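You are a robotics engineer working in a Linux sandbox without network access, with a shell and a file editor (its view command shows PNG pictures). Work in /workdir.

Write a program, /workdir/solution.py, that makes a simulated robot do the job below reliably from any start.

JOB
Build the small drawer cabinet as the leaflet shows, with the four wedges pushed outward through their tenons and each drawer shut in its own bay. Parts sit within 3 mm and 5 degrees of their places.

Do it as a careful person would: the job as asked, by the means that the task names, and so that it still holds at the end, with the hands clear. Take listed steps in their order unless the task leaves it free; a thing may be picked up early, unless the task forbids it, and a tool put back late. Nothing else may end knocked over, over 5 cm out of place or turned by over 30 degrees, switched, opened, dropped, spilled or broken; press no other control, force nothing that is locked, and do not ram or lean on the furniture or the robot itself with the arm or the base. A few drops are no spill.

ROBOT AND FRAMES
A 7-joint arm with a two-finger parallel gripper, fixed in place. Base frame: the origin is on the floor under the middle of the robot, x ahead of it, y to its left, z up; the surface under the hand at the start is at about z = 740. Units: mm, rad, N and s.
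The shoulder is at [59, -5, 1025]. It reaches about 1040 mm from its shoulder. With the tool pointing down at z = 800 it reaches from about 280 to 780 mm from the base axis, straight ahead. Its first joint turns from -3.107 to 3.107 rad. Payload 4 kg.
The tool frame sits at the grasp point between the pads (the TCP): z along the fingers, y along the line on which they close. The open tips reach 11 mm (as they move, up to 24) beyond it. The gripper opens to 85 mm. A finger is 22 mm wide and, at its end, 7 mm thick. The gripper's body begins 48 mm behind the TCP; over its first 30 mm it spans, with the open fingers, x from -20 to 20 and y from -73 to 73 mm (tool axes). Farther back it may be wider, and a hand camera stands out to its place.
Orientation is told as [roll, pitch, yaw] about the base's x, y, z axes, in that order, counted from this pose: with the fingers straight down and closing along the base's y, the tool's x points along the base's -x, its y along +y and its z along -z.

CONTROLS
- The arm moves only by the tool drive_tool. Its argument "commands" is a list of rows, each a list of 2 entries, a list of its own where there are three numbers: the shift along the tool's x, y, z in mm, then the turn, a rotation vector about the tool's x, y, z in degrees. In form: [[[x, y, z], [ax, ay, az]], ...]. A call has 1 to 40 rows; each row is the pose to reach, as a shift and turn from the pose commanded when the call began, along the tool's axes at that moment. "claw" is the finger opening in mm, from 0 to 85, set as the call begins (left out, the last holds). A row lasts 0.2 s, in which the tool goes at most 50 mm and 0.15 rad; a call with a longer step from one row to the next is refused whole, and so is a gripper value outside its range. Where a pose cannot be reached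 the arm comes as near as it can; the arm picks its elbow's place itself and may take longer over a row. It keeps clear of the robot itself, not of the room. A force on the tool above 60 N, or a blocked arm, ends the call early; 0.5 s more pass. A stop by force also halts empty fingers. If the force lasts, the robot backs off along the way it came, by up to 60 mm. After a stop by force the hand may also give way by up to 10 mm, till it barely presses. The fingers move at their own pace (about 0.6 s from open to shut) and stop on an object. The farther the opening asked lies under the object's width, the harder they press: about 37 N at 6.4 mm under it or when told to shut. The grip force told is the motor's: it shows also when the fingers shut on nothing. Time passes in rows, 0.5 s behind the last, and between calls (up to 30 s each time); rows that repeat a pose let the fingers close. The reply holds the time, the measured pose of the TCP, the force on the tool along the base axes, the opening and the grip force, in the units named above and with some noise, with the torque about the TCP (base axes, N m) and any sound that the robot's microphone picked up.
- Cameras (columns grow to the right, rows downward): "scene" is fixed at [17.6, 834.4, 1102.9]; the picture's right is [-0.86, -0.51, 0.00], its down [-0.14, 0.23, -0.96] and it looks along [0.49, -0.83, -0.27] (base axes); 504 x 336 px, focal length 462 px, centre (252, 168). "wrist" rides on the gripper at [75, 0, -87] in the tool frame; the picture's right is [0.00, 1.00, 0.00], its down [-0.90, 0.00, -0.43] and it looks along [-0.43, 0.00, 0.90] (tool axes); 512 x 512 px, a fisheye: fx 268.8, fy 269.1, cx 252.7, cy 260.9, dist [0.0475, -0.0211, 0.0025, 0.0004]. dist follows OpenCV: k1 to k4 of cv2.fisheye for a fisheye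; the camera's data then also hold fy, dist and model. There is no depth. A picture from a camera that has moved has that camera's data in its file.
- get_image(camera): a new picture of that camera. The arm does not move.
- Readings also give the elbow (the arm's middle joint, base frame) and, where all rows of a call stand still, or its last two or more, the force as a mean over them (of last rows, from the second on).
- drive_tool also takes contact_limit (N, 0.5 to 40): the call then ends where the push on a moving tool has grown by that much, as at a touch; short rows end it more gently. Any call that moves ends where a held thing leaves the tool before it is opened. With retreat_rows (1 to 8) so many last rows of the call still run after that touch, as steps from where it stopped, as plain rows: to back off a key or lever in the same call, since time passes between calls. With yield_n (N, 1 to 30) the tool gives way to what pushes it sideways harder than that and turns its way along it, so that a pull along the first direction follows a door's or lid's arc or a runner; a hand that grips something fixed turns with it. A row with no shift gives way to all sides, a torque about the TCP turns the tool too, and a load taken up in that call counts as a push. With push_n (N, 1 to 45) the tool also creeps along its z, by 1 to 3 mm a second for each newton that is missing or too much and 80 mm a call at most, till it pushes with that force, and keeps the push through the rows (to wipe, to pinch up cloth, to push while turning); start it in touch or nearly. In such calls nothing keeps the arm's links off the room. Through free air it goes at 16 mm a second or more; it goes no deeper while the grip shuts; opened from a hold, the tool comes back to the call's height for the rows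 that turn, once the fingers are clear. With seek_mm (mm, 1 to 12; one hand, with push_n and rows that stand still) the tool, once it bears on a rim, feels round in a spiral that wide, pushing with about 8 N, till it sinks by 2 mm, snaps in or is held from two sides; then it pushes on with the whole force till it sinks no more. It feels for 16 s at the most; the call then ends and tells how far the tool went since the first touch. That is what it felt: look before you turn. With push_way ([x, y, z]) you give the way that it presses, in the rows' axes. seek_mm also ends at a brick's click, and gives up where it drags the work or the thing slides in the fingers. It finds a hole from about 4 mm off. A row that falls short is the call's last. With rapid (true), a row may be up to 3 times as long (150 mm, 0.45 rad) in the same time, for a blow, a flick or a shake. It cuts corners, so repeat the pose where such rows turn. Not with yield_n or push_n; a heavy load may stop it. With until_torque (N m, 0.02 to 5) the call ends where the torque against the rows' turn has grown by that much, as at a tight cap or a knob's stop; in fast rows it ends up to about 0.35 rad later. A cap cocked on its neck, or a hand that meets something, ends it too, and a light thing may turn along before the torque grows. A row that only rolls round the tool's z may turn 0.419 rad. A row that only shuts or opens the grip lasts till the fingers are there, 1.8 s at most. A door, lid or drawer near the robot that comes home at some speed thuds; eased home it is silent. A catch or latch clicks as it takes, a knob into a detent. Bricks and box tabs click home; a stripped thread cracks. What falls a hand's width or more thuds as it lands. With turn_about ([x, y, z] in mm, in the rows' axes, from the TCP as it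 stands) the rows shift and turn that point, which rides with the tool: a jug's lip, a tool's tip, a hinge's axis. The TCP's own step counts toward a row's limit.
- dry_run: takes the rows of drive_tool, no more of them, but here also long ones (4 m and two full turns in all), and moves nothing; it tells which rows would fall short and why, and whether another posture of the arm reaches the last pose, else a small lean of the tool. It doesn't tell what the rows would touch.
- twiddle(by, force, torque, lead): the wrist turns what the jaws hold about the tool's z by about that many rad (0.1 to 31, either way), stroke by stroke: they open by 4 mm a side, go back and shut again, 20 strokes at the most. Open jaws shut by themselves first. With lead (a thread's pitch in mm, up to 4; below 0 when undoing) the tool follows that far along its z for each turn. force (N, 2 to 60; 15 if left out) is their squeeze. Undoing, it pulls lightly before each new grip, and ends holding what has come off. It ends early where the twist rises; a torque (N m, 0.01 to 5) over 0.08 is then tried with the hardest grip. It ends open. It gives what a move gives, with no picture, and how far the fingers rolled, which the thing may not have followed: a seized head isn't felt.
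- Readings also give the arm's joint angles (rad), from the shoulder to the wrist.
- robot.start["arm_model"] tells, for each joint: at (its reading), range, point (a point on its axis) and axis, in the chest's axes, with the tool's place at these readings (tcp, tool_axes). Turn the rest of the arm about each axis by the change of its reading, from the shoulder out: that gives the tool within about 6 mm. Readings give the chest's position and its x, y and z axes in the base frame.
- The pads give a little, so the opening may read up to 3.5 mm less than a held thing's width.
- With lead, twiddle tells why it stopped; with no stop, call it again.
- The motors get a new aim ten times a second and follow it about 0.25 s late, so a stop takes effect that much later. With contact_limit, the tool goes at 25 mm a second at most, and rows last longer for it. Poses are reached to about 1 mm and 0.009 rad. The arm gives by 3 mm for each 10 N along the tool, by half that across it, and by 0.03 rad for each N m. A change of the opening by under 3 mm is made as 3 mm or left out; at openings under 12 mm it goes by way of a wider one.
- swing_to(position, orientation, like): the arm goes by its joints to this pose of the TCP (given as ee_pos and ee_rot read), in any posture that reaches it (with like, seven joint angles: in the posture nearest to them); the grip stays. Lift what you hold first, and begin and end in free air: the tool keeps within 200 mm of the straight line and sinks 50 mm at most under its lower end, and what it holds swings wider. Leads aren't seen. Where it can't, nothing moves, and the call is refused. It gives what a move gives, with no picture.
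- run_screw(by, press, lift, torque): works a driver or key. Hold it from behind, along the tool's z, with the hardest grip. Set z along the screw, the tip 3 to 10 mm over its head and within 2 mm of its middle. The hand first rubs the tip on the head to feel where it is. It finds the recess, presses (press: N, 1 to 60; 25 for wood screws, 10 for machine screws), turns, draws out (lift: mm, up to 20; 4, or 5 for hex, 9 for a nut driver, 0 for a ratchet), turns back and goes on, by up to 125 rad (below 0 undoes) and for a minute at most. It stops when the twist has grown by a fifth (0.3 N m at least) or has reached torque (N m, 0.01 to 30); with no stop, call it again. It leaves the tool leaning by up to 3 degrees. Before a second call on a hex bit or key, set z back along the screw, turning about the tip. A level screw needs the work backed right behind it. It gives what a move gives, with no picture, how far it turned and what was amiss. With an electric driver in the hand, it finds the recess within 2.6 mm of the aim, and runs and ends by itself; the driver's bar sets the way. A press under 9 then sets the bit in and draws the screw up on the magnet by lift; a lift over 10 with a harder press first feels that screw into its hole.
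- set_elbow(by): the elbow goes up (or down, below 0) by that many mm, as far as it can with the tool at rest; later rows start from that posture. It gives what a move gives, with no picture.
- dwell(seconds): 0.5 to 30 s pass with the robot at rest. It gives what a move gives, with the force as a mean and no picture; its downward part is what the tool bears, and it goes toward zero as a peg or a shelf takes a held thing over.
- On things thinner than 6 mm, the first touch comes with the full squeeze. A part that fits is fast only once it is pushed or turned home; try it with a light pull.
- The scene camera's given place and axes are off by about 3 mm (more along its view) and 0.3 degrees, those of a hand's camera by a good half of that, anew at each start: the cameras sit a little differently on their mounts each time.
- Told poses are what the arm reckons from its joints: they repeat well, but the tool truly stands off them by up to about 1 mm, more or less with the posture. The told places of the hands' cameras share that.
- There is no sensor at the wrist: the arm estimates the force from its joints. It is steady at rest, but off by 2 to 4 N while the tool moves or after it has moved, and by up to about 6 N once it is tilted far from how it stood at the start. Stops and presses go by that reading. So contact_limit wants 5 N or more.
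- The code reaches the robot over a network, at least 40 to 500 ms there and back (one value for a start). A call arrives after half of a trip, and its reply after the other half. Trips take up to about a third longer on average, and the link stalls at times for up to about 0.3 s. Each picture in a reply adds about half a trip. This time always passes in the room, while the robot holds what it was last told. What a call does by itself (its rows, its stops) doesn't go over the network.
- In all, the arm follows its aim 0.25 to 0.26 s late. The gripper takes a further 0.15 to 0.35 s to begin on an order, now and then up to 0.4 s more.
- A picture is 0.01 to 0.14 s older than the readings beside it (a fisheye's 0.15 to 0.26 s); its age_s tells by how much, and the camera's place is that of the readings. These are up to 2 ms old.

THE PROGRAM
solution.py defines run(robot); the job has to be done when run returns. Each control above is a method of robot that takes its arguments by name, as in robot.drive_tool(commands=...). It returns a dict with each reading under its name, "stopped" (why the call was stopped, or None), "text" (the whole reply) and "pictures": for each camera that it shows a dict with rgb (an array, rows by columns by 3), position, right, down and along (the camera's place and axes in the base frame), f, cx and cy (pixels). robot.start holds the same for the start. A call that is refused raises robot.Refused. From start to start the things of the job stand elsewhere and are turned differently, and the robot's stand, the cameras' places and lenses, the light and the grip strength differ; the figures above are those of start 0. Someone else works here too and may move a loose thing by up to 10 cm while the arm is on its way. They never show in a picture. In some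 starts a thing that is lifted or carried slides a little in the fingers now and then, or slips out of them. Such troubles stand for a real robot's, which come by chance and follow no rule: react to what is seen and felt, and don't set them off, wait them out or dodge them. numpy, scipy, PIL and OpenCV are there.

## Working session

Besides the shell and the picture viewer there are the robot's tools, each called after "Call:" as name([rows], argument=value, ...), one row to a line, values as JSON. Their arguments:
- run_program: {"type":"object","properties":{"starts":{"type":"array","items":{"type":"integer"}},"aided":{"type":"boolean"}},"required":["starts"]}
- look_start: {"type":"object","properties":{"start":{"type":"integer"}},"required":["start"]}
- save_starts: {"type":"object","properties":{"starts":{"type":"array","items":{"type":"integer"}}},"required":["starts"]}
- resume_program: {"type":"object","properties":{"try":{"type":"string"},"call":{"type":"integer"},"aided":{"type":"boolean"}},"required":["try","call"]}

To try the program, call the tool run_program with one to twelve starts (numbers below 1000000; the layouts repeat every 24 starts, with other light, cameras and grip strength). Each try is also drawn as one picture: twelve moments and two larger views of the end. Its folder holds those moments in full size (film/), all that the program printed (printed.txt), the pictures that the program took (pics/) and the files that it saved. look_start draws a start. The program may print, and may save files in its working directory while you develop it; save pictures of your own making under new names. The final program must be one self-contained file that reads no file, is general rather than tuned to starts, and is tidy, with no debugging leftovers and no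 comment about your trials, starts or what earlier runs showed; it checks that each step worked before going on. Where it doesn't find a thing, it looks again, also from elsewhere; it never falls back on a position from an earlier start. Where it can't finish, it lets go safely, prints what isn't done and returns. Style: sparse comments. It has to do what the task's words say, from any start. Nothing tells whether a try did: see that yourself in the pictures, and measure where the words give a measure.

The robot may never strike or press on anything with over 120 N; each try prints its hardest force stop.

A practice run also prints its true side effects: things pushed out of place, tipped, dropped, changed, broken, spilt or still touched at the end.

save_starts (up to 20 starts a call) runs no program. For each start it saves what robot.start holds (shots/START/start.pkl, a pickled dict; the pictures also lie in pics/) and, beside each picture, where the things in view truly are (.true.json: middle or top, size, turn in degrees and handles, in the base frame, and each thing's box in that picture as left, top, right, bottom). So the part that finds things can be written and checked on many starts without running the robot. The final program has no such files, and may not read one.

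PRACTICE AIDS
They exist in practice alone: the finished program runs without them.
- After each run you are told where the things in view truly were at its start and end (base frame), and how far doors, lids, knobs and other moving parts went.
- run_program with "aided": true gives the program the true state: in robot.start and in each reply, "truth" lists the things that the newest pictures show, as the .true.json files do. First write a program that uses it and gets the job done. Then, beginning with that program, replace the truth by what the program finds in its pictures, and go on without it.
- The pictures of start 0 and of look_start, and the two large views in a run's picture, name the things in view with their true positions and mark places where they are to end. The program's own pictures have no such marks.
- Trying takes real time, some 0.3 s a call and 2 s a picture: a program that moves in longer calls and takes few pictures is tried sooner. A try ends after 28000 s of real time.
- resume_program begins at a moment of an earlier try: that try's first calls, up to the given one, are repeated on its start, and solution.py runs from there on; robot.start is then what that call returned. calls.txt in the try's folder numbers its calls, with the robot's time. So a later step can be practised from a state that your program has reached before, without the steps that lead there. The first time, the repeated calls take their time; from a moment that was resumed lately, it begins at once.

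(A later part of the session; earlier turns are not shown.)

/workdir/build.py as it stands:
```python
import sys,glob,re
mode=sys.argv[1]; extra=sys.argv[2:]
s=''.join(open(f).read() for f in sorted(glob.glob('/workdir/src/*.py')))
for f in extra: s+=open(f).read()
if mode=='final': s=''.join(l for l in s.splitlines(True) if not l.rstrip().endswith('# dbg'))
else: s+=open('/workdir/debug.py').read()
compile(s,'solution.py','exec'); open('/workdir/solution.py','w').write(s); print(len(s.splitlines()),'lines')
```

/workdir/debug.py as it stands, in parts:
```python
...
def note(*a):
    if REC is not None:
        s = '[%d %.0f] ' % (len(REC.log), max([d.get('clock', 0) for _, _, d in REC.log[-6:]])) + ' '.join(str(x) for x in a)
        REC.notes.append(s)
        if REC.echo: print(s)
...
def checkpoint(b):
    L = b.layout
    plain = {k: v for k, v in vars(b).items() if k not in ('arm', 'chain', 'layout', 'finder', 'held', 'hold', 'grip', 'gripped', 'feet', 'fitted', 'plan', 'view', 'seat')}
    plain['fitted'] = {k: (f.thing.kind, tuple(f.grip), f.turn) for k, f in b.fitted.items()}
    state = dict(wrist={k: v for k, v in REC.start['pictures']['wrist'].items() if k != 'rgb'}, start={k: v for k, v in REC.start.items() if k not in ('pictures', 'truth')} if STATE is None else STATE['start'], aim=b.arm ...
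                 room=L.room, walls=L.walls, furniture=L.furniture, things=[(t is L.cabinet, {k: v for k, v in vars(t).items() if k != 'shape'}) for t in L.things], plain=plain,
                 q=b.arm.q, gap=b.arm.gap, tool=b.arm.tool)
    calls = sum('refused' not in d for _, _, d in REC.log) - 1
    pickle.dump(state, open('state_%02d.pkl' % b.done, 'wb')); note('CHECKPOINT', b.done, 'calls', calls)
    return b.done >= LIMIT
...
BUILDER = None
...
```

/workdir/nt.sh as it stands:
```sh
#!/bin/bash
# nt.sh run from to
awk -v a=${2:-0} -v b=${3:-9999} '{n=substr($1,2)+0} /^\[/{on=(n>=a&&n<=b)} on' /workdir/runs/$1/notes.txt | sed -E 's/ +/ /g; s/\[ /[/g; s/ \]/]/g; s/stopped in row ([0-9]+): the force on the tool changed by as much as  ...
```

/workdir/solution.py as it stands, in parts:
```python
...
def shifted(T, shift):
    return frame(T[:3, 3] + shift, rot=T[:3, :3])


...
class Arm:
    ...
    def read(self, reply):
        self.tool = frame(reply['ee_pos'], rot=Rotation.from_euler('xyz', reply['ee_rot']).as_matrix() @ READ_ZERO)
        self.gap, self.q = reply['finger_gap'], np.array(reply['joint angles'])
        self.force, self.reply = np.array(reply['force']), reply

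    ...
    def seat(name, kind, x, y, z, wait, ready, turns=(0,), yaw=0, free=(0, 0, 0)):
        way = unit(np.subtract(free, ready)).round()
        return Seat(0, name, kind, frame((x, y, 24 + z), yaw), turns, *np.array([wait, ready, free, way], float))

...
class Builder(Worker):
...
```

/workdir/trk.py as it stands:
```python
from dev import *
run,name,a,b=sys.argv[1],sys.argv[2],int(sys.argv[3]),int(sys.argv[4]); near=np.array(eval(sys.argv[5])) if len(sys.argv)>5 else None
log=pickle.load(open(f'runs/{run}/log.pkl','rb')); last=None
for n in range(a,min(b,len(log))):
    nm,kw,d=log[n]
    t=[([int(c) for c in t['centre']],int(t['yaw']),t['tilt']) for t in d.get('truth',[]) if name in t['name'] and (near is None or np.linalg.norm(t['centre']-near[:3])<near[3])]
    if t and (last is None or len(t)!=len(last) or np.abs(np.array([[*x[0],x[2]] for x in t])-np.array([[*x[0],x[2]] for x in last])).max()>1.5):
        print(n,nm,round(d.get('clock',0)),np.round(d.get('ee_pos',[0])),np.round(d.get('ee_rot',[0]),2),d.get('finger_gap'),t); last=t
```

```bash
cd /workdir && W=190 ./nt.sh 034_start13 0 30; grep -E "LEANS|MISS|TROUBLE|REDO|SLID|FAILED|room" runs/034_start13/notes.txt | cut -c1-200; ./r fin.py runs/034_start13
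```

```text
[1 542] CHECKPOINT 9 calls 0
[3 545] follow top 0.93 218 [0.05 -1.01 0 0 0 -0.02] err [1.1 -0.4 0.] 0 t0
[3 545] == top [797.4 191.57 782.72 -0.81 0.52] 28 0
[5 548] follow top 0.95 140 [0.55 0.45 0 0 0 0.06] err [1.8 -0.5 0.] 0 t0
[7 552] gripped top gap 12.0 off [-0.39 0.33 0.25 -0.21 0.02 -0.13] F [-0.5 0 1.]
[8 555] room 15.97405349492259
[10 561] held top 0.86 0.87 140 [-0.86 0.16 -0.66 0.03 0.07 0.05] [-1 0.16 -1.09 0.03 -0.28 0.05] err [1.1 -0.3 -0.6] -1 t0 nominal err [1.8 -0.7 0.1] -1 t0
[10 561] cabinet 0.65 0.66 256 [0.8 0.31 -0.02 0.11] [0.93 0.24 0.28] err [1.6 0.4 -0.] 0 t0
[12 565] held top 0.93 0.93 140 [-0.87 0.17 -0.63 0.02 0.09 0.05] [-1.04 0.17 -0.94 0.02 -0.22 0.05] err [1.2 0.3 -0.9] 0 t0 nominal err [1.9 -0.2 -0.3] 0 t0
[12 565] cabinet 0.0 0.0 0 [0 0 0 0.] [0 0 0.] err [0.7 0.4 0.] 0 t0
[13 567] ready top [0.47 0.14 -0.2 0.05 0.09 0.15] F [0.2 -1.2 -1.]
[15 570] held top 0.9 0.92 140 [-0.89 0.06 -0.59 -0.01 0.05 0.03] [-1.1 0.05 -0.95 0 -0.29 0.03] err [0.8 -0 -1.] 0 t0 nominal err [1.6 -0.4 -0.4] 0 t0
[15 570] cabinet 0.0 0.0 0 [0 0 0 0.] [0 0 0.] err [0.7 0.4 0.] 0 t0
[15 570] pushed True F [0.4 0 1.] missing [-0.4 0.25 0.17] lean [0.09 0.04 0.01] err [0.8 -0 -1.] 0 t0
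[17 572] held top 0.92 0.93 90 [-0.72 0 -0.66 -0 0.3 -0.04] [-0.91 0 -0.82 -0 0.14 -0.03] err [1.4 0.1 -0.8] 0 t0 nominal err [1.9 -0.1 -0.1] 0 t0
[17 572] cabinet 0.73 0.76 41 [0.77 -0.17 0.04 -0.02] [1.02 -0.04 -0.11] err [1.4 -0.1 0.] 0 t0
[17 572] pushed True F [0.9 0.3 2.7] missing [-0.76 -0.18 -1.26] lean [0.06 0 0.01] err [1.4 0.1 -0.8] 0 t0
[21 582] overlook 0.55 704 [1 0.69 -0.34] err [1.9 0.6 0.] 0 t0
[21 582] seated top 0.87 0.87 224 [0.44 0.04 0.09 0.2 -0.08 0.12] [0.45 0.05 0.11 0.26 -0.08 0.12] err [0.9 0.6 -0.8] 0 t0
[21 582] CHECKPOINT 10 calls 20
[23 586] follow wedge 0.76 68 [-0.06 0.99 0 0 0 0.44] err [0.4 -1 0.] 0 t0
[23 586] follow wedge 0.67 84 [-1.52 -0.24 0 0 0 1.39] err [0.9 -1.3 0.] 2 t0
[23 586] inspect wedge 0.76 0.28 err [0.4 -1 0.] 0 t0
[23 586] == wedge [488.45 173.55 766.5 2.8 0.] 24 0
[25 590] follow wedge 0.78 48 [0.65 0.49 0 0 0 -0.41] err [0.2 -0.2 0.] -0 t0
[25 590] follow wedge 0.77 68 [0.75 0.28 0 0 0 -1.07] err [1.2 -0.5 0.] 1 t0
[27 594] gripped wedge gap 10.0 off [0.25 0.2 0.1 0 -0.11 -0.11] F [1.8 0.4 1.3]
[28 596] room 1.76093561779982
[30 604] held wedge 0.48 0.51 48 [-0.07 0.34 0 -0 0 -0.01] [-0.07 0.49 0 -0 0 -0.01] err [1.4 -0.6 -0.1] 0 t0 nominal err [1 -0.6 -0.1] 0 t0
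[30 604] cabinet 0.69 0.69 184 [0.27 -0.29 -0.03 0.08] [0.29 -0.46 0.21] err [2.1 0.3 -0.] 0 t0
[8 555] room 15.97405349492259
[28 596] room 1.76093561779982
[55 650] room 1.9029121022185578
[68 671] MISS False -0.2044674906885272
[72 681] room 1.927234383295719
[103 750] room 1.597210385243054
[126 790] TROUBLE the wedge has moved ['build', 'choose', 'fetch', 'carry', 'take']
[137 809] room 1.2626528732385793
[162 853] room 8.325047257414514
[201 949] room 7.890443703366781
[239 1030] room 8.199241346682498
034_start13 17 right si:1,1,-0 bottom d:1,1,-0 lower sh:-0,2,-0 upper sh:1,1,-0 upper di:0,2,0 top:1,1,1 wedge:2,2,1 wedge:-2,0,1 wedge:2,2,1 wedge:-1,0,1 blue dra:1,2,0 red draw:2,2,0 yellow d:1,1,0 | unseen []
```

```bash
cd /workdir && sed -n 88,140p debug.py; cat dr.sh mk.sh
```

```text
    if STATE is None: return False
    restore(b, STATE); experiment(b); return True
BUILDER = None
DROP = {}
def experiment(b):
    global BUILDER
    BUILDER = b
def dump(b, thing, views, reach):
    L = b.layout; n = len(REC.log); cover = [t for t in L.things if t is not thing]
    truth = [t for t in (REC.truth() or [[]])[-1] if t['name'] == NAMES[thing.kind][0]]
    pickle.dump(dict(kind=thing.kind, T=thing.T, centre=thing.centre, room=L.room, walls=L.walls, cover=L.cover(thing), slots=b.slots(thing), table=b.finder.table, truth=truth,
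                     tools=[v.tool for v in views], n=n, reach=reach), open('dump_%03d.pkl' % n, 'wb'))
AFTER = ''
def resumed(b):
    if STATE is None: return False
    restore(b, STATE); experiment(b)
    if AFTER:
        b.arm.read(REC.robot.start); b.arm.aim = b.arm.tool
        def lose(kind, was, now):
            t = min((t for t in b.layout.things if t.kind == kind), key=lambda t: np.linalg.norm(t.centre[:2] - was))
            t.T, t.lost, t.racked = frame((*now, 740)), True, False
        exec(AFTER); b.update()
    return True
#!/bin/bash
# dr.sh "dict": build with forced drops
cd /workdir && ./mk.sh ${2:-99} && echo "DROP = $1" >> solution.py
#!/bin/bash
cd /workdir && python3 build.py dbg && sed -i "s/^LIMIT = 99/LIMIT = ${1:-99}/" solution.py
```

```bash
cd /workdir && python3 - <<'E'
s=open('debug.py').read()
s=s.replace('''    BUILDER = b
''','''    BUILDER = b
    if SKEW:
        now, tool_for, put_in = [0, 0], Builder.tool_for, Builder.put_in
        def put(self, seat):
            now[:] = (SKEW.get(seat.kind) or [(0, 0)]).pop(0); note('SKEW', now)
            return put_in(self, seat)
        Builder.put_in, Builder.tool_for = put, lambda self, T: tool_for(self, shifted(T, (*now, 0)))
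SKEW = {}
''')
open('debug.py','w').write(s)
E
./mk.sh 10 && echo 'SKEW = {"back": [(-1.6,0)], "divider": [(0,-3),(0,0),(0,0),(0,-3),(0,0),(0,3)], "top": [(2.2,0)]}' >> solution.py
```

```text
2758 lines
```

Call:
run_program(starts=[13,14,11,17], aided=true)

```text
start 13: the program ran to its end; ended at 224 s after 100 calls; force stops 0; side effects: none; picture: runs/035_start13/film.png
truly, at the start (base frame, mm): cabinet plinth middle [518.0, 311.0, 752.0], turned -51.0 degrees; left cabinet side middle [242.0, 641.0, 850.0], turned -45.0 degrees; right cabinet side middle [277.0, 605.0, 850.0], turned -45.0 degrees; white back panel middle [585.0, 401.0, 822.0], turned -45.0 degrees; brown divider middle [314.0, 569.0, 775.0], turned -45.0 degrees; brown divider middle [345.0, 537.0, 775.0], turned -45.0 degrees; brown divider middle [376.0, 506.0, 775.0], turned -45.0 degrees; brown divider middle [407.0, 475.0, 775.0], turned -45.0 degrees; lipped shelf middle [634.0, 45.0, 751.0], turned -43.0 degrees; lipped shelf middle [701.0, 123.0, 751.0], turned -45.0 degrees; crested top board middle [802.0, 186.0, 769.0], turned -47.0 degrees; dark wedge middle [339.0, 340.0, 748.0], turned -95.0 degrees; dark wedge middle [287.0, 373.0, 748.0], turned 104.0 degrees; dark wedge middle [425.0, 243.0, 748.0], turned 142.0 degrees; blue drawer middle [251.0, 452.0, 760.0], turned 135.0 degrees; red drawer middle [101.0, 631.0, 760.0], turned 126.0 degrees
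truly, at the end (base frame, mm): cabinet plinth middle [517.0, 313.0, 752.0], turned -24.0 degrees; left cabinet side middle [416.0, 359.0, 851.0], turned -24.0 degrees; right cabinet side middle [613.0, 270.0, 850.0], turned -25.0 degrees; white back panel middle [533.0, 347.0, 840.0], turned -25.0 degrees; brown divider middle [314.0, 569.0, 775.0], turned -45.0 degrees; brown divider middle [345.0, 537.0, 775.0], turned -45.0 degrees; brown divider middle [376.0, 506.0, 775.0], turned -45.0 degrees; brown divider middle [407.0, 475.0, 775.0], turned -45.0 degrees; lipped shelf middle [634.0, 45.0, 751.0], turned -43.0 degrees; lipped shelf middle [701.0, 123.0, 751.0], turned -45.0 degrees; crested top board middle [802.0, 186.0, 769.0], turned -47.0 degrees; dark wedge middle [339.0, 340.0, 748.0], turned -95.0 degrees; dark wedge middle [287.0, 373.0, 748.0], turned 104.0 degrees; dark wedge middle [425.0, 243.0, 748.0], turned 142.0 degrees; dark wedge middle [473.0, 180.0, 748.0], turned 160.0 degrees; blue drawer middle [251.0, 452.0, 760.0], turned 135.0 degrees
~~~^^^^^^^^^^^^^^^^^^^^^^^^^^^^^^^^^^^^^^^^^^^^^^
_pickle.PicklingError: Can't pickle <class '<run_path>.Seat'>: import of module '<run_path>' failed

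start 14: the program ran to its end; ended at 280 s after 126 calls; force stops 0; side effects: none; picture: runs/035_start14/film.png
truly, at the start (base frame, mm): cabinet plinth middle [565.0, 257.0, 752.0], turned -47.0 degrees; left cabinet side middle [312.0, 570.0, 850.0], turned -45.0 degrees; right cabinet side middle [348.0, 535.0, 850.0], turned -45.0 degrees; white back panel middle [655.0, 330.0, 822.0], turned -45.0 degrees; brown divider middle [385.0, 498.0, 775.0], turned -45.0 degrees; brown divider middle [416.0, 467.0, 775.0], turned -45.0 degrees; brown divider middle [447.0, 436.0, 775.0], turned -45.0 degrees; brown divider middle [478.0, 405.0, 775.0], turned -45.0 degrees; lipped shelf middle [714.0, -28.0, 751.0], turned -44.0 degrees; lipped shelf middle [808.0, 18.0, 751.0], turned -46.0 degrees; crested top board middle [886.0, 115.0, 769.0], turned -42.0 degrees; dark wedge middle [407.0, 238.0, 748.0], turned -168.0 degrees; dark wedge middle [274.0, 366.0, 748.0], turned 157.0 degrees; dark wedge middle [521.0, 100.0, 748.0], turned -120.0 degrees; dark wedge middle [677.0, 142.0, 748.0], turned -123.0 degrees; blue drawer middle [184.0, 511.0, 760.0], turned 124.0 degrees
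truly, at the end (base frame, mm): cabinet plinth middle [583.0, 240.0, 752.0], turned -25.0 degrees; left cabinet side middle [482.0, 287.0, 851.0], turned -25.0 degrees; right cabinet side middle [678.0, 196.0, 850.0], turned -25.0 degrees; white back panel middle [598.0, 274.0, 840.0], turned -25.0 degrees; brown divider middle [385.0, 498.0, 775.0], turned -45.0 degrees; brown divider middle [416.0, 467.0, 775.0], turned -45.0 degrees; brown divider middle [447.0, 436.0, 775.0], turned -45.0 degrees; brown divider middle [478.0, 405.0, 775.0], turned -45.0 degrees; lipped shelf middle [714.0, -28.0, 751.0], turned -44.0 degrees; lipped shelf middle [808.0, 18.0, 751.0], turned -46.0 degrees; crested top board middle [886.0, 115.0, 769.0], turned -42.0 degrees; dark wedge middle [334.0, 413.0, 748.0], turned 135.0 degrees; dark wedge middle [274.0, 366.0, 748.0], turned 157.0 degrees; dark wedge middle [521.0, 100.0, 748.0], turned -120.0 degrees; dark wedge middle [601.0, 77.0, 748.0], turned -165.0 degrees; blue drawer middle [184.0, 511.0, 760.0], turned 124.0 degrees
~~~^^^^^^^^^^^^^^^^^^^^^^^^^^^^^^^^^^^^^^^^^^^^^^
_pickle.PicklingError: Can't pickle <class '<run_path>.Seat'>: import of module '<run_path>' failed

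start 11: the program ran to its end; ended at 229 s after 107 calls; force stops 0; side effects: none; picture: runs/035_start11/film.png
truly, at the start (base frame, mm): cabinet plinth middle [571.0, 267.0, 752.0], turned -46.0 degrees; left cabinet side middle [312.0, 570.0, 850.0], turned -45.0 degrees; right cabinet side middle [348.0, 535.0, 850.0], turned -45.0 degrees; white back panel middle [655.0, 330.0, 822.0], turned -45.0 degrees; brown divider middle [385.0, 498.0, 775.0], turned -45.0 degrees; brown divider middle [416.0, 467.0, 775.0], turned -45.0 degrees; brown divider middle [447.0, 436.0, 775.0], turned -45.0 degrees; brown divider middle [478.0, 405.0, 775.0], turned -45.0 degrees; lipped shelf middle [701.0, -39.0, 751.0], turned -37.0 degrees; lipped shelf middle [782.0, 59.0, 751.0], turned -46.0 degrees; crested top board middle [935.0, 105.0, 769.0], turned 137.0 degrees; dark wedge middle [329.0, 404.0, 748.0], turned -156.0 degrees; dark wedge middle [611.0, 85.0, 748.0], turned -175.0 degrees; dark wedge middle [498.0, 186.0, 748.0], turned 47.0 degrees; blue drawer middle [185.0, 510.0, 760.0], turned -38.0 degrees; red drawer middle [564.0, 524.0, 760.0], turned -24.0 degrees
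truly, at the end (base frame, mm): cabinet plinth middle [588.0, 249.0, 752.0], turned -35.0 degrees; left cabinet side middle [497.0, 313.0, 851.0], turned -35.0 degrees; right cabinet side middle [674.0, 189.0, 850.0], turned -35.0 degrees; white back panel middle [609.0, 280.0, 840.0], turned -35.0 degrees; brown divider middle [385.0, 498.0, 775.0], turned -45.0 degrees; brown divider middle [416.0, 467.0, 775.0], turned -45.0 degrees; brown divider middle [447.0, 436.0, 775.0], turned -45.0 degrees; brown divider middle [478.0, 405.0, 775.0], turned -45.0 degrees; lipped shelf middle [701.0, -39.0, 751.0], turned -37.0 degrees; lipped shelf middle [782.0, 59.0, 751.0], turned -46.0 degrees; crested top board middle [935.0, 105.0, 769.0], turned 137.0 degrees; dark wedge middle [329.0, 404.0, 748.0], turned -156.0 degrees; dark wedge middle [611.0, 85.0, 748.0], turned -175.0 degrees; dark wedge middle [498.0, 186.0, 748.0], turned 47.0 degrees; blue drawer middle [185.0, 510.0, 760.0], turned -38.0 degrees; red drawer middle [564.0, 524.0, 760.0], turned -24.0 degrees
~~~^^^^^^^^^^^^^^^^^^^^^^^^^^^^^^^^^^^^^^^^^^^^^^
_pickle.PicklingError: Can't pickle <class '<run_path>.Seat'>: import of module '<run_path>' failed

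start 17: the program ran to its end; ended at 338 s after 122 calls; force stops 0; side effects: none; picture: runs/035_start17/film.png
truly, at the start (base frame, mm): cabinet plinth middle [533.0, 254.0, 752.0], turned -43.0 degrees; left cabinet side middle [277.0, 605.0, 850.0], turned -45.0 degrees; right cabinet side middle [312.0, 570.0, 850.0], turned -45.0 degrees; white back panel middle [620.0, 366.0, 822.0], turned -45.0 degrees; brown divider middle [349.0, 533.0, 775.0], turned -45.0 degrees; brown divider middle [380.0, 502.0, 775.0], turned -45.0 degrees; brown divider middle [411.0, 471.0, 775.0], turned -45.0 degrees; brown divider middle [443.0, 440.0, 775.0], turned -45.0 degrees; lipped shelf middle [640.0, 8.0, 751.0], turned -49.0 degrees; lipped shelf middle [755.0, 62.0, 751.0], turned -37.0 degrees; crested top board middle [828.0, 208.0, 769.0], turned -38.0 degrees; dark wedge middle [358.0, 277.0, 748.0], turned 43.0 degrees; dark wedge middle [344.0, 348.0, 748.0], turned -150.0 degrees; dark wedge middle [405.0, 210.0, 748.0], turned 122.0 degrees; blue drawer middle [206.0, 636.0, 760.0], turned -3.0 degrees; red drawer middle [271.0, 410.0, 760.0], turned 117.0 degrees
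truly, at the end (base frame, mm): cabinet plinth middle [515.0, 272.0, 752.0], turned -15.0 degrees; left cabinet side middle [407.0, 300.0, 851.0], turned -15.0 degrees; right cabinet side middle [617.0, 246.0, 850.0], turned -15.0 degrees; white back panel middle [523.0, 308.0, 840.0], turned -15.0 degrees; brown divider middle [349.0, 533.0, 775.0], turned -45.0 degrees; brown divider middle [380.0, 502.0, 775.0], turned -45.0 degrees; brown divider middle [411.0, 471.0, 775.0], turned -45.0 degrees; brown divider middle [443.0, 440.0, 775.0], turned -45.0 degrees; lipped shelf middle [640.0, 8.0, 751.0], turned -49.0 degrees; lipped shelf middle [755.0, 62.0, 751.0], turned -37.0 degrees; crested top board middle [828.0, 208.0, 769.0], turned -38.0 degrees; dark wedge middle [229.0, 486.0, 748.0], turned 135.0 degrees; dark wedge middle [344.0, 348.0, 748.0], turned -150.0 degrees; dark wedge middle [647.0, 444.0, 748.0], turned 122.0 degrees; dark wedge middle [405.0, 210.0, 748.0], turned 122.0 degrees; blue drawer middle [206.0, 636.0, 760.0], turned -3.0 degrees
~~~^^^^^^^^^^^^^^^^^^^^^^^^^^^^^^^^^^^^^^^^^^^^^^
_pickle.PicklingError: Can't pickle <class '<run_path>.Seat'>: import of module '<run_path>' failed
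```

```bash
cd /workdir && sed -i "s/'plan', 'view', 'seat')}/'plan', 'view', 'seat', 'askew')}/" debug.py && ./mk.sh 10 && echo 'SKEW = {"back": [(-1.6,0)], "divider": [(0,-3),(0,0),(0,0),(0,-3),(0,0),(0,3)], "top": [(2.2,0)]}' >> solution.py
```

```text
2758 lines
```

Call:
run_program(starts=[13,14,11,17], aided=true)

```text
start 13: the program ran to its end; ended at 989 s after 446 calls; force stops 0; side effects: none; picture: runs/036_start13/film.png
truly, at the start (base frame, mm): cabinet plinth middle [518.0, 311.0, 752.0], turned -51.0 degrees; left cabinet side middle [242.0, 641.0, 850.0], turned -45.0 degrees; right cabinet side middle [277.0, 605.0, 850.0], turned -45.0 degrees; white back panel middle [585.0, 401.0, 822.0], turned -45.0 degrees; brown divider middle [314.0, 569.0, 775.0], turned -45.0 degrees; brown divider middle [345.0, 537.0, 775.0], turned -45.0 degrees; brown divider middle [376.0, 506.0, 775.0], turned -45.0 degrees; brown divider middle [407.0, 475.0, 775.0], turned -45.0 degrees; lipped shelf middle [634.0, 45.0, 751.0], turned -43.0 degrees; lipped shelf middle [701.0, 123.0, 751.0], turned -45.0 degrees; crested top board middle [802.0, 186.0, 769.0], turned -47.0 degrees; dark wedge middle [339.0, 340.0, 748.0], turned -95.0 degrees; dark wedge middle [287.0, 373.0, 748.0], turned 104.0 degrees; dark wedge middle [425.0, 243.0, 748.0], turned 142.0 degrees; blue drawer middle [251.0, 452.0, 760.0], turned 135.0 degrees; red drawer middle [101.0, 631.0, 760.0], turned 126.0 degrees
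truly, at the end (base frame, mm): cabinet plinth middle [519.0, 311.0, 752.0], turned -25.0 degrees; left cabinet side middle [424.0, 356.0, 851.0], turned -25.0 degrees; right cabinet side middle [615.0, 267.0, 850.0], turned -25.0 degrees; lipped shelf middle [518.0, 306.0, 872.0], turned -25.0 degrees; lipped shelf middle [517.0, 307.0, 817.0], turned -25.0 degrees; crested top board middle [520.0, 312.0, 945.0], turned -25.0 degrees; dark wedge middle [339.0, 340.0, 748.0], turned -95.0 degrees; dark wedge middle [287.0, 373.0, 748.0], turned 104.0 degrees; dark wedge middle [425.0, 243.0, 748.0], turned 142.0 degrees; dark wedge middle [473.0, 180.0, 748.0], turned 160.0 degrees; blue drawer middle [251.0, 452.0, 760.0], turned 135.0 degrees; red drawer middle [101.0, 631.0, 760.0], turned 126.0 degrees; yellow drawer middle [585.0, 530.0, 760.0], turned 179.0 degrees

start 14: the program ran to its end; ended at 2116 s after 941 calls; force stops 0; side effects: none; picture: runs/036_start14/film.png
truly, at the start (base frame, mm): cabinet plinth middle [565.0, 257.0, 752.0], turned -47.0 degrees; left cabinet side middle [312.0, 570.0, 850.0], turned -45.0 degrees; right cabinet side middle [348.0, 535.0, 850.0], turned -45.0 degrees; white back panel middle [655.0, 330.0, 822.0], turned -45.0 degrees; brown divider middle [385.0, 498.0, 775.0], turned -45.0 degrees; brown divider middle [416.0, 467.0, 775.0], turned -45.0 degrees; brown divider middle [447.0, 436.0, 775.0], turned -45.0 degrees; brown divider middle [478.0, 405.0, 775.0], turned -45.0 degrees; lipped shelf middle [714.0, -28.0, 751.0], turned -44.0 degrees; lipped shelf middle [808.0, 18.0, 751.0], turned -46.0 degrees; crested top board middle [886.0, 115.0, 769.0], turned -42.0 degrees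; dark wedge middle [407.0, 238.0, 748.0], turned -168.0 degrees; dark wedge middle [274.0, 366.0, 748.0], turned 157.0 degrees; dark wedge middle [521.0, 100.0, 748.0], turned -120.0 degrees; dark wedge middle [677.0, 142.0, 748.0], turned -123.0 degrees; blue drawer middle [184.0, 511.0, 760.0], turned 124.0 degrees
truly, at the end (base frame, mm): cabinet plinth middle [588.0, 255.0, 752.0], turned -26.0 degrees; left cabinet side middle [493.0, 300.0, 850.0], turned -26.0 degrees; right cabinet side middle [683.0, 210.0, 850.0], turned -26.0 degrees; white back panel middle [605.0, 288.0, 840.0], turned -26.0 degrees; brown divider middle [385.0, 498.0, 775.0], turned -45.0 degrees; brown divider middle [416.0, 467.0, 775.0], turned -45.0 degrees; brown divider middle [556.0, 268.0, 781.0], turned -26.0 degrees; brown divider middle [617.0, 237.0, 785.0], turned -26.0 degrees; lipped shelf middle [688.0, -47.0, 751.0], turned -45.0 degrees; lipped shelf middle [808.0, 18.0, 751.0], turned -46.0 degrees; crested top board middle [886.0, 115.0, 769.0], turned -42.0 degrees; dark wedge middle [335.0, 413.0, 748.0], turned 135.0 degrees; dark wedge middle [274.0, 366.0, 748.0], turned 157.0 degrees; dark wedge middle [521.0, 100.0, 748.0], turned -120.0 degrees; dark wedge middle [601.0, 77.0, 748.0], turned -165.0 degrees; blue drawer middle [184.0, 511.0, 760.0], turned 124.0 degrees
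Stopped: the lower shelf does not go in. Not done: lower shelf, lower divider, upper shelf, upper divider, top, wedge, wedge, wedge, wedge, blue drawer, red drawer, yellow drawer

start 11: the program ran to its end; ended at 708 s after 338 calls; force stops 0; side effects: none; picture: runs/036_start11/film.png
truly, at the start (base frame, mm): cabinet plinth middle [571.0, 267.0, 752.0], turned -46.0 degrees; left cabinet side middle [312.0, 570.0, 850.0], turned -45.0 degrees; right cabinet side middle [348.0, 535.0, 850.0], turned -45.0 degrees; white back panel middle [655.0, 330.0, 822.0], turned -45.0 degrees; brown divider middle [385.0, 498.0, 775.0], turned -45.0 degrees; brown divider middle [416.0, 467.0, 775.0], turned -45.0 degrees; brown divider middle [447.0, 436.0, 775.0], turned -45.0 degrees; brown divider middle [478.0, 405.0, 775.0], turned -45.0 degrees; lipped shelf middle [701.0, -39.0, 751.0], turned -37.0 degrees; lipped shelf middle [782.0, 59.0, 751.0], turned -46.0 degrees; crested top board middle [935.0, 105.0, 769.0], turned 137.0 degrees; dark wedge middle [329.0, 404.0, 748.0], turned -156.0 degrees; dark wedge middle [611.0, 85.0, 748.0], turned -175.0 degrees; dark wedge middle [498.0, 186.0, 748.0], turned 47.0 degrees; blue drawer middle [185.0, 510.0, 760.0], turned -38.0 degrees; red drawer middle [564.0, 524.0, 760.0], turned -24.0 degrees
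truly, at the end (base frame, mm): cabinet plinth middle [605.0, 222.0, 752.0], turned -45.0 degrees; left cabinet side middle [531.0, 298.0, 851.0], turned -45.0 degrees; right cabinet side middle [679.0, 148.0, 850.0], turned -46.0 degrees; brown divider middle [603.0, 221.0, 891.0], turned -45.0 degrees; brown divider middle [601.0, 220.0, 836.0], turned 135.0 degrees; brown divider middle [579.0, 246.0, 781.0], turned -46.0 degrees; brown divider middle [627.0, 196.0, 781.0], turned -45.0 degrees; lipped shelf middle [601.0, 219.0, 873.0], turned -45.0 degrees; lipped shelf middle [600.0, 218.0, 818.0], turned -45.0 degrees; crested top board middle [605.0, 222.0, 945.0], turned 135.0 degrees; dark wedge middle [329.0, 404.0, 748.0], turned -156.0 degrees; dark wedge middle [582.0, 59.0, 748.0], turned -75.0 degrees; dark wedge middle [753.0, 310.0, 748.0], turned -150.0 degrees; dark wedge middle [498.0, 186.0, 748.0], turned 47.0 degrees; blue drawer middle [185.0, 510.0, 760.0], turned -38.0 degrees; red drawer middle [564.0, 524.0, 760.0], turned -24.0 degrees

start 17: the program ran to its end; ended at 440 s after 157 calls; force stops 0; side effects: none; picture: runs/036_start17/film.png
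truly, at the start (base frame, mm): cabinet plinth middle [533.0, 254.0, 752.0], turned -43.0 degrees; left cabinet side middle [277.0, 605.0, 850.0], turned -45.0 degrees; right cabinet side middle [312.0, 570.0, 850.0], turned -45.0 degrees; white back panel middle [620.0, 366.0, 822.0], turned -45.0 degrees; brown divider middle [349.0, 533.0, 775.0], turned -45.0 degrees; brown divider middle [380.0, 502.0, 775.0], turned -45.0 degrees; brown divider middle [411.0, 471.0, 775.0], turned -45.0 degrees; brown divider middle [443.0, 440.0, 775.0], turned -45.0 degrees; lipped shelf middle [640.0, 8.0, 751.0], turned -49.0 degrees; lipped shelf middle [755.0, 62.0, 751.0], turned -37.0 degrees; crested top board middle [828.0, 208.0, 769.0], turned -38.0 degrees; dark wedge middle [358.0, 277.0, 748.0], turned 43.0 degrees; dark wedge middle [344.0, 348.0, 748.0], turned -150.0 degrees; dark wedge middle [405.0, 210.0, 748.0], turned 122.0 degrees; blue drawer middle [206.0, 636.0, 760.0], turned -3.0 degrees; red drawer middle [271.0, 410.0, 760.0], turned 117.0 degrees
truly, at the end (base frame, mm): cabinet plinth middle [515.0, 273.0, 752.0], turned -15.0 degrees; left cabinet side middle [414.0, 300.0, 850.0], turned -15.0 degrees; right cabinet side middle [617.0, 246.0, 850.0], turned -15.0 degrees; white back panel middle [619.0, 367.0, 822.0], turned -45.0 degrees; brown divider middle [349.0, 533.0, 775.0], turned -45.0 degrees; brown divider middle [380.0, 502.0, 775.0], turned -45.0 degrees; brown divider middle [411.0, 471.0, 775.0], turned -45.0 degrees; brown divider middle [443.0, 440.0, 775.0], turned -45.0 degrees; lipped shelf middle [640.0, 8.0, 751.0], turned -49.0 degrees; lipped shelf middle [755.0, 62.0, 751.0], turned -37.0 degrees; crested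 top board middle [828.0, 208.0, 769.0], turned -38.0 degrees; dark wedge middle [228.0, 486.0, 748.0], turned 136.0 degrees; dark wedge middle [344.0, 348.0, 748.0], turned -150.0 degrees; dark wedge middle [405.0, 210.0, 748.0], turned 122.0 degrees; blue drawer middle [206.0, 636.0, 760.0], turned -3.0 degrees; red drawer middle [271.0, 410.0, 760.0], turned 117.0 degrees
Stopped: there is no way to move the back on. Not done: back, bottom divider, bottom divider, lower shelf, lower divider, upper shelf, upper divider, top, wedge, wedge, wedge, wedge, blue drawer, red drawer, yellow drawer
```

```bash
cd /workdir; for s in 13 14 11 17; do echo "== $s"; grep -E "LEANS|MISS|TROUBLE|REDO|SLID|FAILED|SKEW \[?-?[0-9]*\.[0-9]|SKEW.*[1-9]|CHECKPOINT" runs/036_start$s/notes.txt | cut -c1-130 | head -42; done
```

```text
== 13
[38 75] CHECKPOINT 0 calls 37
[57 115] CHECKPOINT 1 calls 56
[76 161] CHECKPOINT 2 calls 75
[80 173] TROUBLE the back has moved ['build', 'take']
[92 199] SKEW [-1.6, 0]
[105 226] LEANS left side 0.6303007044264173 3.9070855224076557
[108 234] LEANS left side 0.6296157079690817 3.8932010427032653
[108 234] CHECKPOINT 3 calls 107
[126 283] SKEW [0, -3]
[139 308] CHECKPOINT 4 calls 138
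[157 346] CHECKPOINT 5 calls 156
[178 386] CHECKPOINT 6 calls 177
[200 444] CHECKPOINT 7 calls 199
[216 473] MISS False 0.3188686730994527
[235 519] CHECKPOINT 8 calls 234
[243 537] SKEW [0, -3]
[254 556] TROUBLE the upper divider hangs too low in the fingers ['build', 'put', 'put_in', 'enter']
[302 649] CHECKPOINT 9 calls 301
[310 667] SKEW [2.2, 0]
[318 684] MISS True 0.12418644833523987
[330 713] MISS True 0.18586254981126926
[343 745] MISS True -7.183982246950947
[357 779] MISS True -7.420253131339881
[371 810] MISS True -6.224337873568676
[384 839] MISS True -6.329082951907666
[396 867] MISS True -6.472903959036528
[401 878] TROUBLE the top does not go in ['build', 'put', 'put_in']
[426 941] MISS True -6.6428965825574595
[445 984] CHECKPOINT 10 calls 444
== 14
[57 122] CHECKPOINT 0 calls 56
[75 158] CHECKPOINT 1 calls 74
[94 198] CHECKPOINT 2 calls 93
[116 252] SKEW [-1.6, 0]
[130 285] LEANS left side 0.614931435185978 3.7227706814017063
[130 285] CHECKPOINT 3 calls 129
[147 330] SKEW [0, -3]
[158 350] CHECKPOINT 4 calls 157
[176 387] CHECKPOINT 5 calls 175
[193 416] MISS True -0.3205688487820393
[205 446] MISS True -0.01681970888222926
[218 475] MISS True -0.800751537386012
[231 506] MISS True -0.4783214889698208
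[244 534] MISS True -0.7927426176090491
[257 564] MISS True -0.6285060569394261
[270 594] MISS True -0.7662191957165098
[275 606] TROUBLE the lower shelf does not go in ['build', 'put', 'put_in']
[299 655] MISS True -0.1847219571715316
[311 683] MISS True -0.3158100478485173
[324 713] MISS True -0.037684482136318885
[337 742] MISS True -0.4689056307381909
[350 771] MISS True -0.6522383204357647
[363 800] MISS True -0.1666820972831121
[376 831] MISS True -0.19813771369919986
[381 843] TROUBLE the lower shelf does not go in ['build', 'put', 'put_in']
[397 882] TROUBLE the shelf has moved ['build', 'take']
[418 920] MISS True -0.2042560850958866
[430 947] MISS True 0.20647640730705571
[443 978] MISS True 0.10258443836868075
[456 1009] MISS True 0.11475288902555444
[469 1042] MISS True -0.5573854655345515
[482 1073] MISS True -0.23985836082631576
[495 1103] MISS True -0.3845117862794871
[500 1115] TROUBLE the lower shelf does not go in ['build', 'put', 'put_in']
[527 1170] MISS True -0.41540968653919824
[539 1203] MISS True -0.5527702218792294
[552 1233] MISS True -0.427769851447131
[565 1264] MISS True -0.2817200700406787
[578 1293] MISS True -0.652535381585424
[591 1322] MISS True -0.4384256663013742
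[603 1347] MISS True -0.5279741588403453
[608 1359] TROUBLE the lower shelf does not go in ['build', 'put', 'put_in']
== 11
[32 57] CHECKPOINT 0 calls 31
[65 133] CHECKPOINT 1 calls 64
[84 170] CHECKPOINT 2 calls 83
[93 194] SKEW [-1.6, 0]
[106 224] LEANS left side 0.6427643506562764 3.966828009494765
[108 232] LEANS left side 0.6254523874131337 4.0608024406515
[108 232] CHECKPOINT 3 calls 107
[125 279] SKEW [0, -3]
[140 314] REDO
[160 353] CHECKPOINT 4 calls 159
[180 390] CHECKPOINT 5 calls 179
[202 432] CHECKPOINT 6 calls 201
[211 460] SKEW [0, -3]
[221 478] TROUBLE the lower divider hangs too low in the fingers ['build', 'put', 'put_in', 'enter']
[271 580] CHECKPOINT 7 calls 270
[291 616] CHECKPOINT 8 calls 290
[299 634] SKEW [0, 3]
[303 642] MISS False -0.27119148785416847
[317 664] CHECKPOINT 9 calls 316
[324 679] SKEW [2.2, 0]
[337 702] CHECKPOINT 10 calls 336
== 17
[29 79] TROUBLE the plinth has moved ['place_plinth', 'carry', 'take']
[46 127] CHECKPOINT 0 calls 45
[81 251] CHECKPOINT 1 calls 80
[99 292] CHECKPOINT 2 calls 98
[109 314] SKEW [-1.6, 0]
[113 319] SLID
[116 325] TROUBLE the back has slid in the fingers ['build', 'put', 'put_in', 'enter']
[143 408] TROUBLE there is no way to move the back on ['build', 'choose', 'fetch']
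[146 415] TROUBLE there is no way to move the back on ['build', 'choose', 'fetch']
[148 418] TROUBLE there is no way to move the back on ['build', 'choose', 'fetch']
[150 422] TROUBLE there is no way to move the back on ['build', 'choose', 'fetch']
[152 425] TROUBLE there is no way to move the back on ['build', 'choose', 'fetch']
[154 428] TROUBLE there is no way to move the back on ['build', 'choose', 'fetch']
[156 431] TROUBLE there is no way to move the back on ['build', 'choose', 'fetch']
[156 431] FAILED there is no way to move the back on
```

```bash
cd /workdir && W=210 ./nt.sh 036_start17 100 146; ./r trk.py 036_start17 back 0 200
```

```text
[101 296] follow back 0.63 170 [-0.85 0.67 -0 0.31 -0.04 0.13] err [-1.2 0.7 -0.5] -0 t0
[101 296] follow yellow drawer 0.84 218 [-2.42 -2.01 0 0 0 0.06] 
[101 296] follow wedge 0.74 84 [1.61 -0.85 0 0 0 0.22] err [0.7 -1.1 0.] 0 t0
[101 296] == back [598 387.27 867.44 2.35 -0.26] 22 0
[102 299] elbow 51 1 [0.96 0.96 1.04 0.98 -0.79 1.55 0.41] [0.64 0.82 0.15 0.96 -0.11 1.37 0.07] [0.45 0.53 -0.12 0.03 0.09 0.11]
[104 304] follow back 0.77 52 [0.71 -0.74 0 -0.34 0.01 0.48] err [-0.9 -0 -0.5] 0 t0
[104 304] follow yellow drawer 0.67 218 [1.52 2.07 0 0 0 -0.26] 
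[104 304] follow wedge 0.75 72 [-3.45 3.52 0 0 0 0.19] err [-4.1 -0 0.] 1 t0
[106 311] gripped back gap 6.1 off [0.47 -0.05 -0.29 -0.2 0.13 0.] F [0.4 -0.2 0.5]
[109 314] held back 0.63 0.44 90 [1.39 -0.15 0 -0.06 -0 -0.03] [0 -0.09 0 -0.05 -0 -0.03] err [-0.8 -1.1 -0.] -1 t0 nominal err [-1.7 -0.1 -0.] -1 t0
[109 314] SKEW [-1.6, 0]
[109 314] room 14.095660999377312
[111 317] held back 0.46 0.37 90 [1.18 0.26 0 0.07 -0 0.04] [-0 0.46 0 0.15 0 0.02] err [-0.5 0.5 0.] -0 t0 nominal err [-1.6 0.6 0.] -1 t0
[111 317] cabinet 0.54 0.6 533 [-2.25 1.53 -0.49 0.07] [-3.21 1.78 0.14] err [-0.7 0.1 -0.5] -0 t0
[113 319] held back 0.48 0.38 90 [1.17 -0.06 -0 -0.05 -0 -0.01] [0 0.02 -0 -0.03 -0 -0.03] err [-1.2 -0.6 -0.7] -0 t2 nominal err [-2.4 -0.3 -0.7] -0 t2
[113 319] cabinet 0.53 0.61 456 [-2.41 1.09 -0.37 0.06] [-3.62 1.31 0.15] err [-1 -0.2 -0.4] -0 t0
[113 319] foot 0 -5.0 3.5 14.2 2.5 0.24 -3.0 0.21
[113 319] SLID
[116 325] TROUBLE the back has slid in the fingers ['build', 'put', 'put_in', 'enter']
[118 328] held back 0.61 0.41 90 [1.18 -0.24 0 -0.09 -0 0.] [-0 -0.09 -0 -0.04 0 0.03] err [-0.9 -0.9 -0.1] -1 t0 nominal err [-1.7 -0 -0.1] -1 t0
[118 328] follow yellow drawer 0.91 150 [-0.29 -1.41 0 0 0 0.41] 
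[118 328] follow wedge 0.85 72 [1.96 -1.17 0 0 0 -0.49] err [-1.9 0.1 0.] 0 t0
[130 353] sighted back 3344 [(0.79, 91), (0.75, 0), (0.69, 30), (0.66, 29), (0.58, 28)] (array([870., 365., 836., 91., 60., -133.]), 'true?')
[133 373] elbow 22 0 [1.1 0.88 0.64 1.22 -0 0.62 -0.81] [0.83 0.83 0.07 1.2 0.69 0.73 -1.25] [0.08 0.38 -0.07 -0.26 -0.09 0.38]
[141 381] examine [0.81, 0.78] 0.0 [870 365 835 91 60 -133.] true?
[143 408] overlook 0.54 1044 [-0.18 1.68 -0.14] err [1.3 -0.3 0.] -0 t0
[143 408] TROUBLE there is no way to move the back on ['build', 'choose', 'fetch']
[144 414] elbow 147 0 [-0.85 1.07 -1.41 1.69 0.46 0.95 1.09] [-0.2 0.56 -0.07 1.71 -0.74 1.11 2.14] [0.07 -0.44 0.48 -0.23 -0.09 0.04]
[146 415] overlook 0.65 1044 [0.36 0.28 0.08] err [1.7 -0.1 0.] -0 t0
[146 415] TROUBLE there is no way to move the back on ['build', 'choose', 'fetch']
0 start 0 [ 305.  345. 1073.] [ 0.    0.   -0.01] 85.1 [([620, 366, 822], -45, 0)]
107 drive_tool 314 [599. 387. 927.] [ 0.   -0.26 -0.78] 6.1 [([621, 366, 881], -44, 0)]
109 drive_tool 317 [ 497.  327. 1049.] [ 0.   -0.26 -0.27] 6.1 [([527, 318, 1003], -15, 0)]
111 drive_tool 319 [ 495.  316. 1045.] [-0.   -0.22 -0.26] 6.1 [([523, 309, 998], -15, 2)]
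114 drive_tool 323 [ 497.  328. 1050.] [-0.   -0.22 -0.26] 6.1 [([525, 321, 1003], -15, 2)]
115 drive_tool 325 [ 498.  328. 1065.] [-0.   -0.22 -0.26] 6.1 [([526, 320, 1018], -15, 2)]
116 drive_tool 328 [597. 388. 962.] [-0.   -0.26 -0.78] 6.1 [([619, 367, 916], -44, 0)]
118 drive_tool 330 [597. 388. 942.] [-0.   -0.26 -0.78] 6.1 [([619, 367, 896], -44, 0)]
119 drive_tool 335 [597. 388. 868.] [ 0.   -0.26 -0.78] 6.1 [([619, 367, 822], -45, 0)]
```

```bash
cd /workdir && W=200 ./nt.sh 036_start14 149 176 | grep -E "pushed|seated|stop|overlook"; ./r trk.py 036_start14 divider 147 200 "(590,250,790,70)"; echo;  W=200 ./nt.sh 036_start13 310 445 | grep -E "pushed|MISS|cabinet 0\.[1-9]|overlook" | cut -c1-150;  ./r trk.py 036_start13 side 300 445
```

```text
[153 343] stop touch row 8 off 7.7 0.3 [0.7 -0.7 -1.7] [-0.02 0.78 -0.25 1.7 -0.5 0.47 1.42]
[154 343] pushed False F [0.7 -0.7 -1.7] missing [-0.15 2.67 -7.6] lean [-0.24 0.18 0.04] err [-0.3 0.8 -0.5] -0 t2
[158 350] overlook 0.66 757 [0.36 -0.75 -0.04] err [-0.9 -0.1 0.] -0 t0
[158 350] seated bottom divider 0.63 0.71 108 [0.6 -0.11 -0.04 -0.12 0.03 0.36] [-0.19 -4.37 3.36 -7.19 0.32 -0.23] err [-0.8 1.9 -3.5] -0 t7
[172 378] pushed True F [-1.7 -3.9 2.1] missing [0.4 0.95 -0.48] lean [0.1 0.08 0.07] err [-1.7 -0.7 -0.4] -0 t0
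[176 387] overlook 0.51 723 [-0.14 0.94 -0.34] err [-0.6 0.8 0.] -1 t0
[176 387] seated bottom divider 0.79 0.86 111 [0.74 0.25 -1.25 -0.15 0.35 0.4] [-0.01 0.52 -2 -0.46 0.39 0.56] err [-0.9 0.4 0.5] -1 t0
147 drive_tool 337 [595. 188. 823.] [-0.    0.47 -2.01] 9.2 [([606, 212, 803], -25, 0)]
149 drive_tool 339 [600. 195. 813.] [-0.    0.47 -2.01] 9.2 [([611, 219, 792], -25, 0)]
152 drive_tool 343 [601. 196. 808.] [-0.    0.47 -2.01] 8.8 [([612, 220, 788], -25, 2)]
154 drive_tool 345 [601. 196. 808.] [-0.    0.47 -2.01] 16.8 [([613, 221, 785], -25, 7)]
165 drive_tool 372 [534. 219. 824.] [-0.    0.47 -2.01] 8.8 [([546, 244, 803], -25, 0), ([613, 221, 785], -25, 7)]
167 drive_tool 374 [538. 228. 813.] [ 0.    0.47 -2.01] 8.8 [([551, 254, 793], -25, 0), ([613, 221, 785], -25, 7)]
170 drive_tool 378 [538. 227. 801.] [ 0.    0.47 -2.01] 9.2 [([551, 253, 781], -25, 0), ([613, 221, 785], -25, 7)]
189 drive_tool 414 [524. 148. 842.] [0.   0.01 2.7 ] 6.0 [([552, 255, 781], -24, 0), ([615, 225, 785], -24, 7)]
191 drive_tool 416 [529. 158. 842.] [0.01 0.   2.68] 6.0 [([555, 264, 781], -24, 0), ([619, 235, 785], -23, 7)]

[313 676] cabinet 0.67 0.68 258 [1.69 -0.11 0.02 -0.12] [1.77 0.03 -0.2] err [2.7 -0.1 0.] -0 t0
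[318 684] pushed False F [-0.3 -0.3 0.8] missing [-2.9 -0.36 -8.03] lean [0.19 0.06 0.03] err [0.4 -0.1 -0.7] -0 t0
[318 684] MISS True 0.12418644833523987
[322 694] overlook 0.58 410 [1.06 -0.02 -0.15] err [2.2 0.3 0.] -0 t0
[325 706] cabinet 0.66 0.66 253 [0.61 0.55 0.04 -0.] [0.66 0.7 -0.05] err [3 0.5 0.] -0 t0
[330 713] pushed False F [1.3 -0.2 1.1] missing [-3.02 -0.01 -8.09] lean [-0.01 -0.08 0.] err [0.7 0.3 -0.7] -0 t0
[330 713] MISS True 0.18586254981126926
[335 726] overlook 0.59 410 [-0.04 0.09 0.02] err [2.2 0.4 0.] -0 t0
[338 737] cabinet 0.66 0.66 253 [0.51 -0.1 -0.04 -0.01] [0.55 -0.11 0.01] err [2.6 0.1 -0.] -0 t0
[343 745] pushed True F [0.4 -1.6 0.8] missing [-1.14 0.23 0.28] lean [0.01 0.2 -0.01] err [1.4 -0.5 -1.2] -0 t4
[343 745] MISS True -7.183982246950947
[349 760] overlook 0.44 519 [-0.57 0.29 -0.03] err [1.8 0.9 0.] -0 t0
[352 771] cabinet 0.57 0.57 258 [0.58 -0.11 0.16 -0.13] [0.57 0.09 -0.31] err [2.3 0.5 0.2] -0 t0
[357 779] pushed True F [0.6 0.9 -0.1] missing [-1.2 -0.22 0.14] lean [-0.08 0.16 -0.03] err [1.9 -0 -0.8] -0 t4
[357 779] MISS True -7.420253131339881
[363 792] overlook 0.44 559 [0.87 0.34 -0.09] err [2.7 0.8 0.] -0 t0
[366 802] cabinet 0.55 0.56 250 [-0.1 -0.54 0.09 -0.08] [-0.32 -0.59 -0.19] err [2.4 0.4 0.1] -0 t0
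[371 810] pushed True F [0.5 -1.6 2.6] missing [-0.55 -0.11 -0.41] lean [-0.25 0.17 -0.07] err [0.3 0 -1.4] 0 t4
[371 810] MISS True -6.224337873568676
[377 825] overlook 0.49 793 [-0.48 -1.37 0.26] err [1.7 -0.2 0.] -0 t0
[379 832] cabinet 0.56 0.57 247 [0.18 0.45 0.2 -0.15] [0.06 1.01 -0.58] err [2.1 0.1 0.2] -0 t0
[384 839] pushed True F [-0.2 -0.5 1.5] missing [-1.8 -0.72 -0.77] lean [0.04 0.05 0.] err [1.6 -0.8 -0.9] -0 t4
[384 839] MISS True -6.329082951907666
[389 852] overlook 0.52 919 [-0.38 -0.14 -0.02] err [1.3 -0.2 0.] -0 t0
[391 859] cabinet 0.54 0.55 256 [0.38 0.29 0.25 -0.16] [0.33 0.94 -0.66] err [1.8 -0.1 0.3] -0 t0
[396 867] pushed True F [0.4 0.7 0.3] missing [-0.54 -0.23 0.45] lean [0.1 0.1 0.01] err [0.7 -0.4 -1.1] -0 t4
[396 867] MISS True -6.472903959036528
[401 878] overlook 0.51 975 [0.15 -0.19 0.01] err [1.4 -0.4 0.] -0 t0
[410 902] overlook 0.47 1210 [0.66 0.9 -0.19] err [2.4 0.1 0.] -0 t0
[421 933] cabinet 0.57 0.56 253 [-0.31 0.17 0.16 -0.09] [-0.4 0.48 -0.33] err [2.1 0.4 0.2] -0 t0
[426 941] pushed True F [-0.3 -0.4 1.5] missing [1.55 0.07 -0.31] lean [0.06 0.13 -0.] err [0.3 -0.9 -0.4] -0 t4
[426 941] MISS True -6.6428965825574595
[432 956] overlook 0.52 930 [-0.28 -0.76 0.11] err [1.8 -0.5 0.] -0 t0
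[434 962] cabinet 0.55 0.56 267 [-0.29 0.52 0.18 -0.09] [-0.45 1.03 -0.48] err [1.7 0.1 0.2] -0 t0
[439 970] pushed True F [-1.1 -0.3 0.1] missing [-0.66 -0.41 0.96] lean [-0.09 0.09 -0.04] err [0.6 -0.4 -1.6] -0 t0
[441 972] cabinet 0.75 0.76 40 [0.33 0.54 0.03 0.07] [0.43 0.74 0.03] err [2.3 -0.1 0.] -0 t0
[441 972] pushed True F [-1.3 0 3.2] missing [-0.73 -0.54 -0.53] lean [-0.08 0.05 -0.03] err [1.5 -0.7 -1.3] -0 t0
[445 984] overlook 0.56 719 [0.14 1.54 -0.06] err [2.6 0.9 0.] -0 t0
300 drive_tool 649 [599. 192. 984.] [ 0.    0.7  -0.98] 17.2 [([424, 356, 850], -25, 0), ([615, 267, 850], -25, 0)]
369 drive_tool 810 [513. 316. 987.] [-0.    0.68  2.7 ] 12.0 [([422, 357, 851], -25, 1), ([615, 267, 851], -25, 0)]
437 drive_tool 970 [509. 317. 983.] [0.   0.84 2.7 ] 12.0 [([424, 356, 850], -25, 0), ([615, 267, 850], -25, 0)]
```

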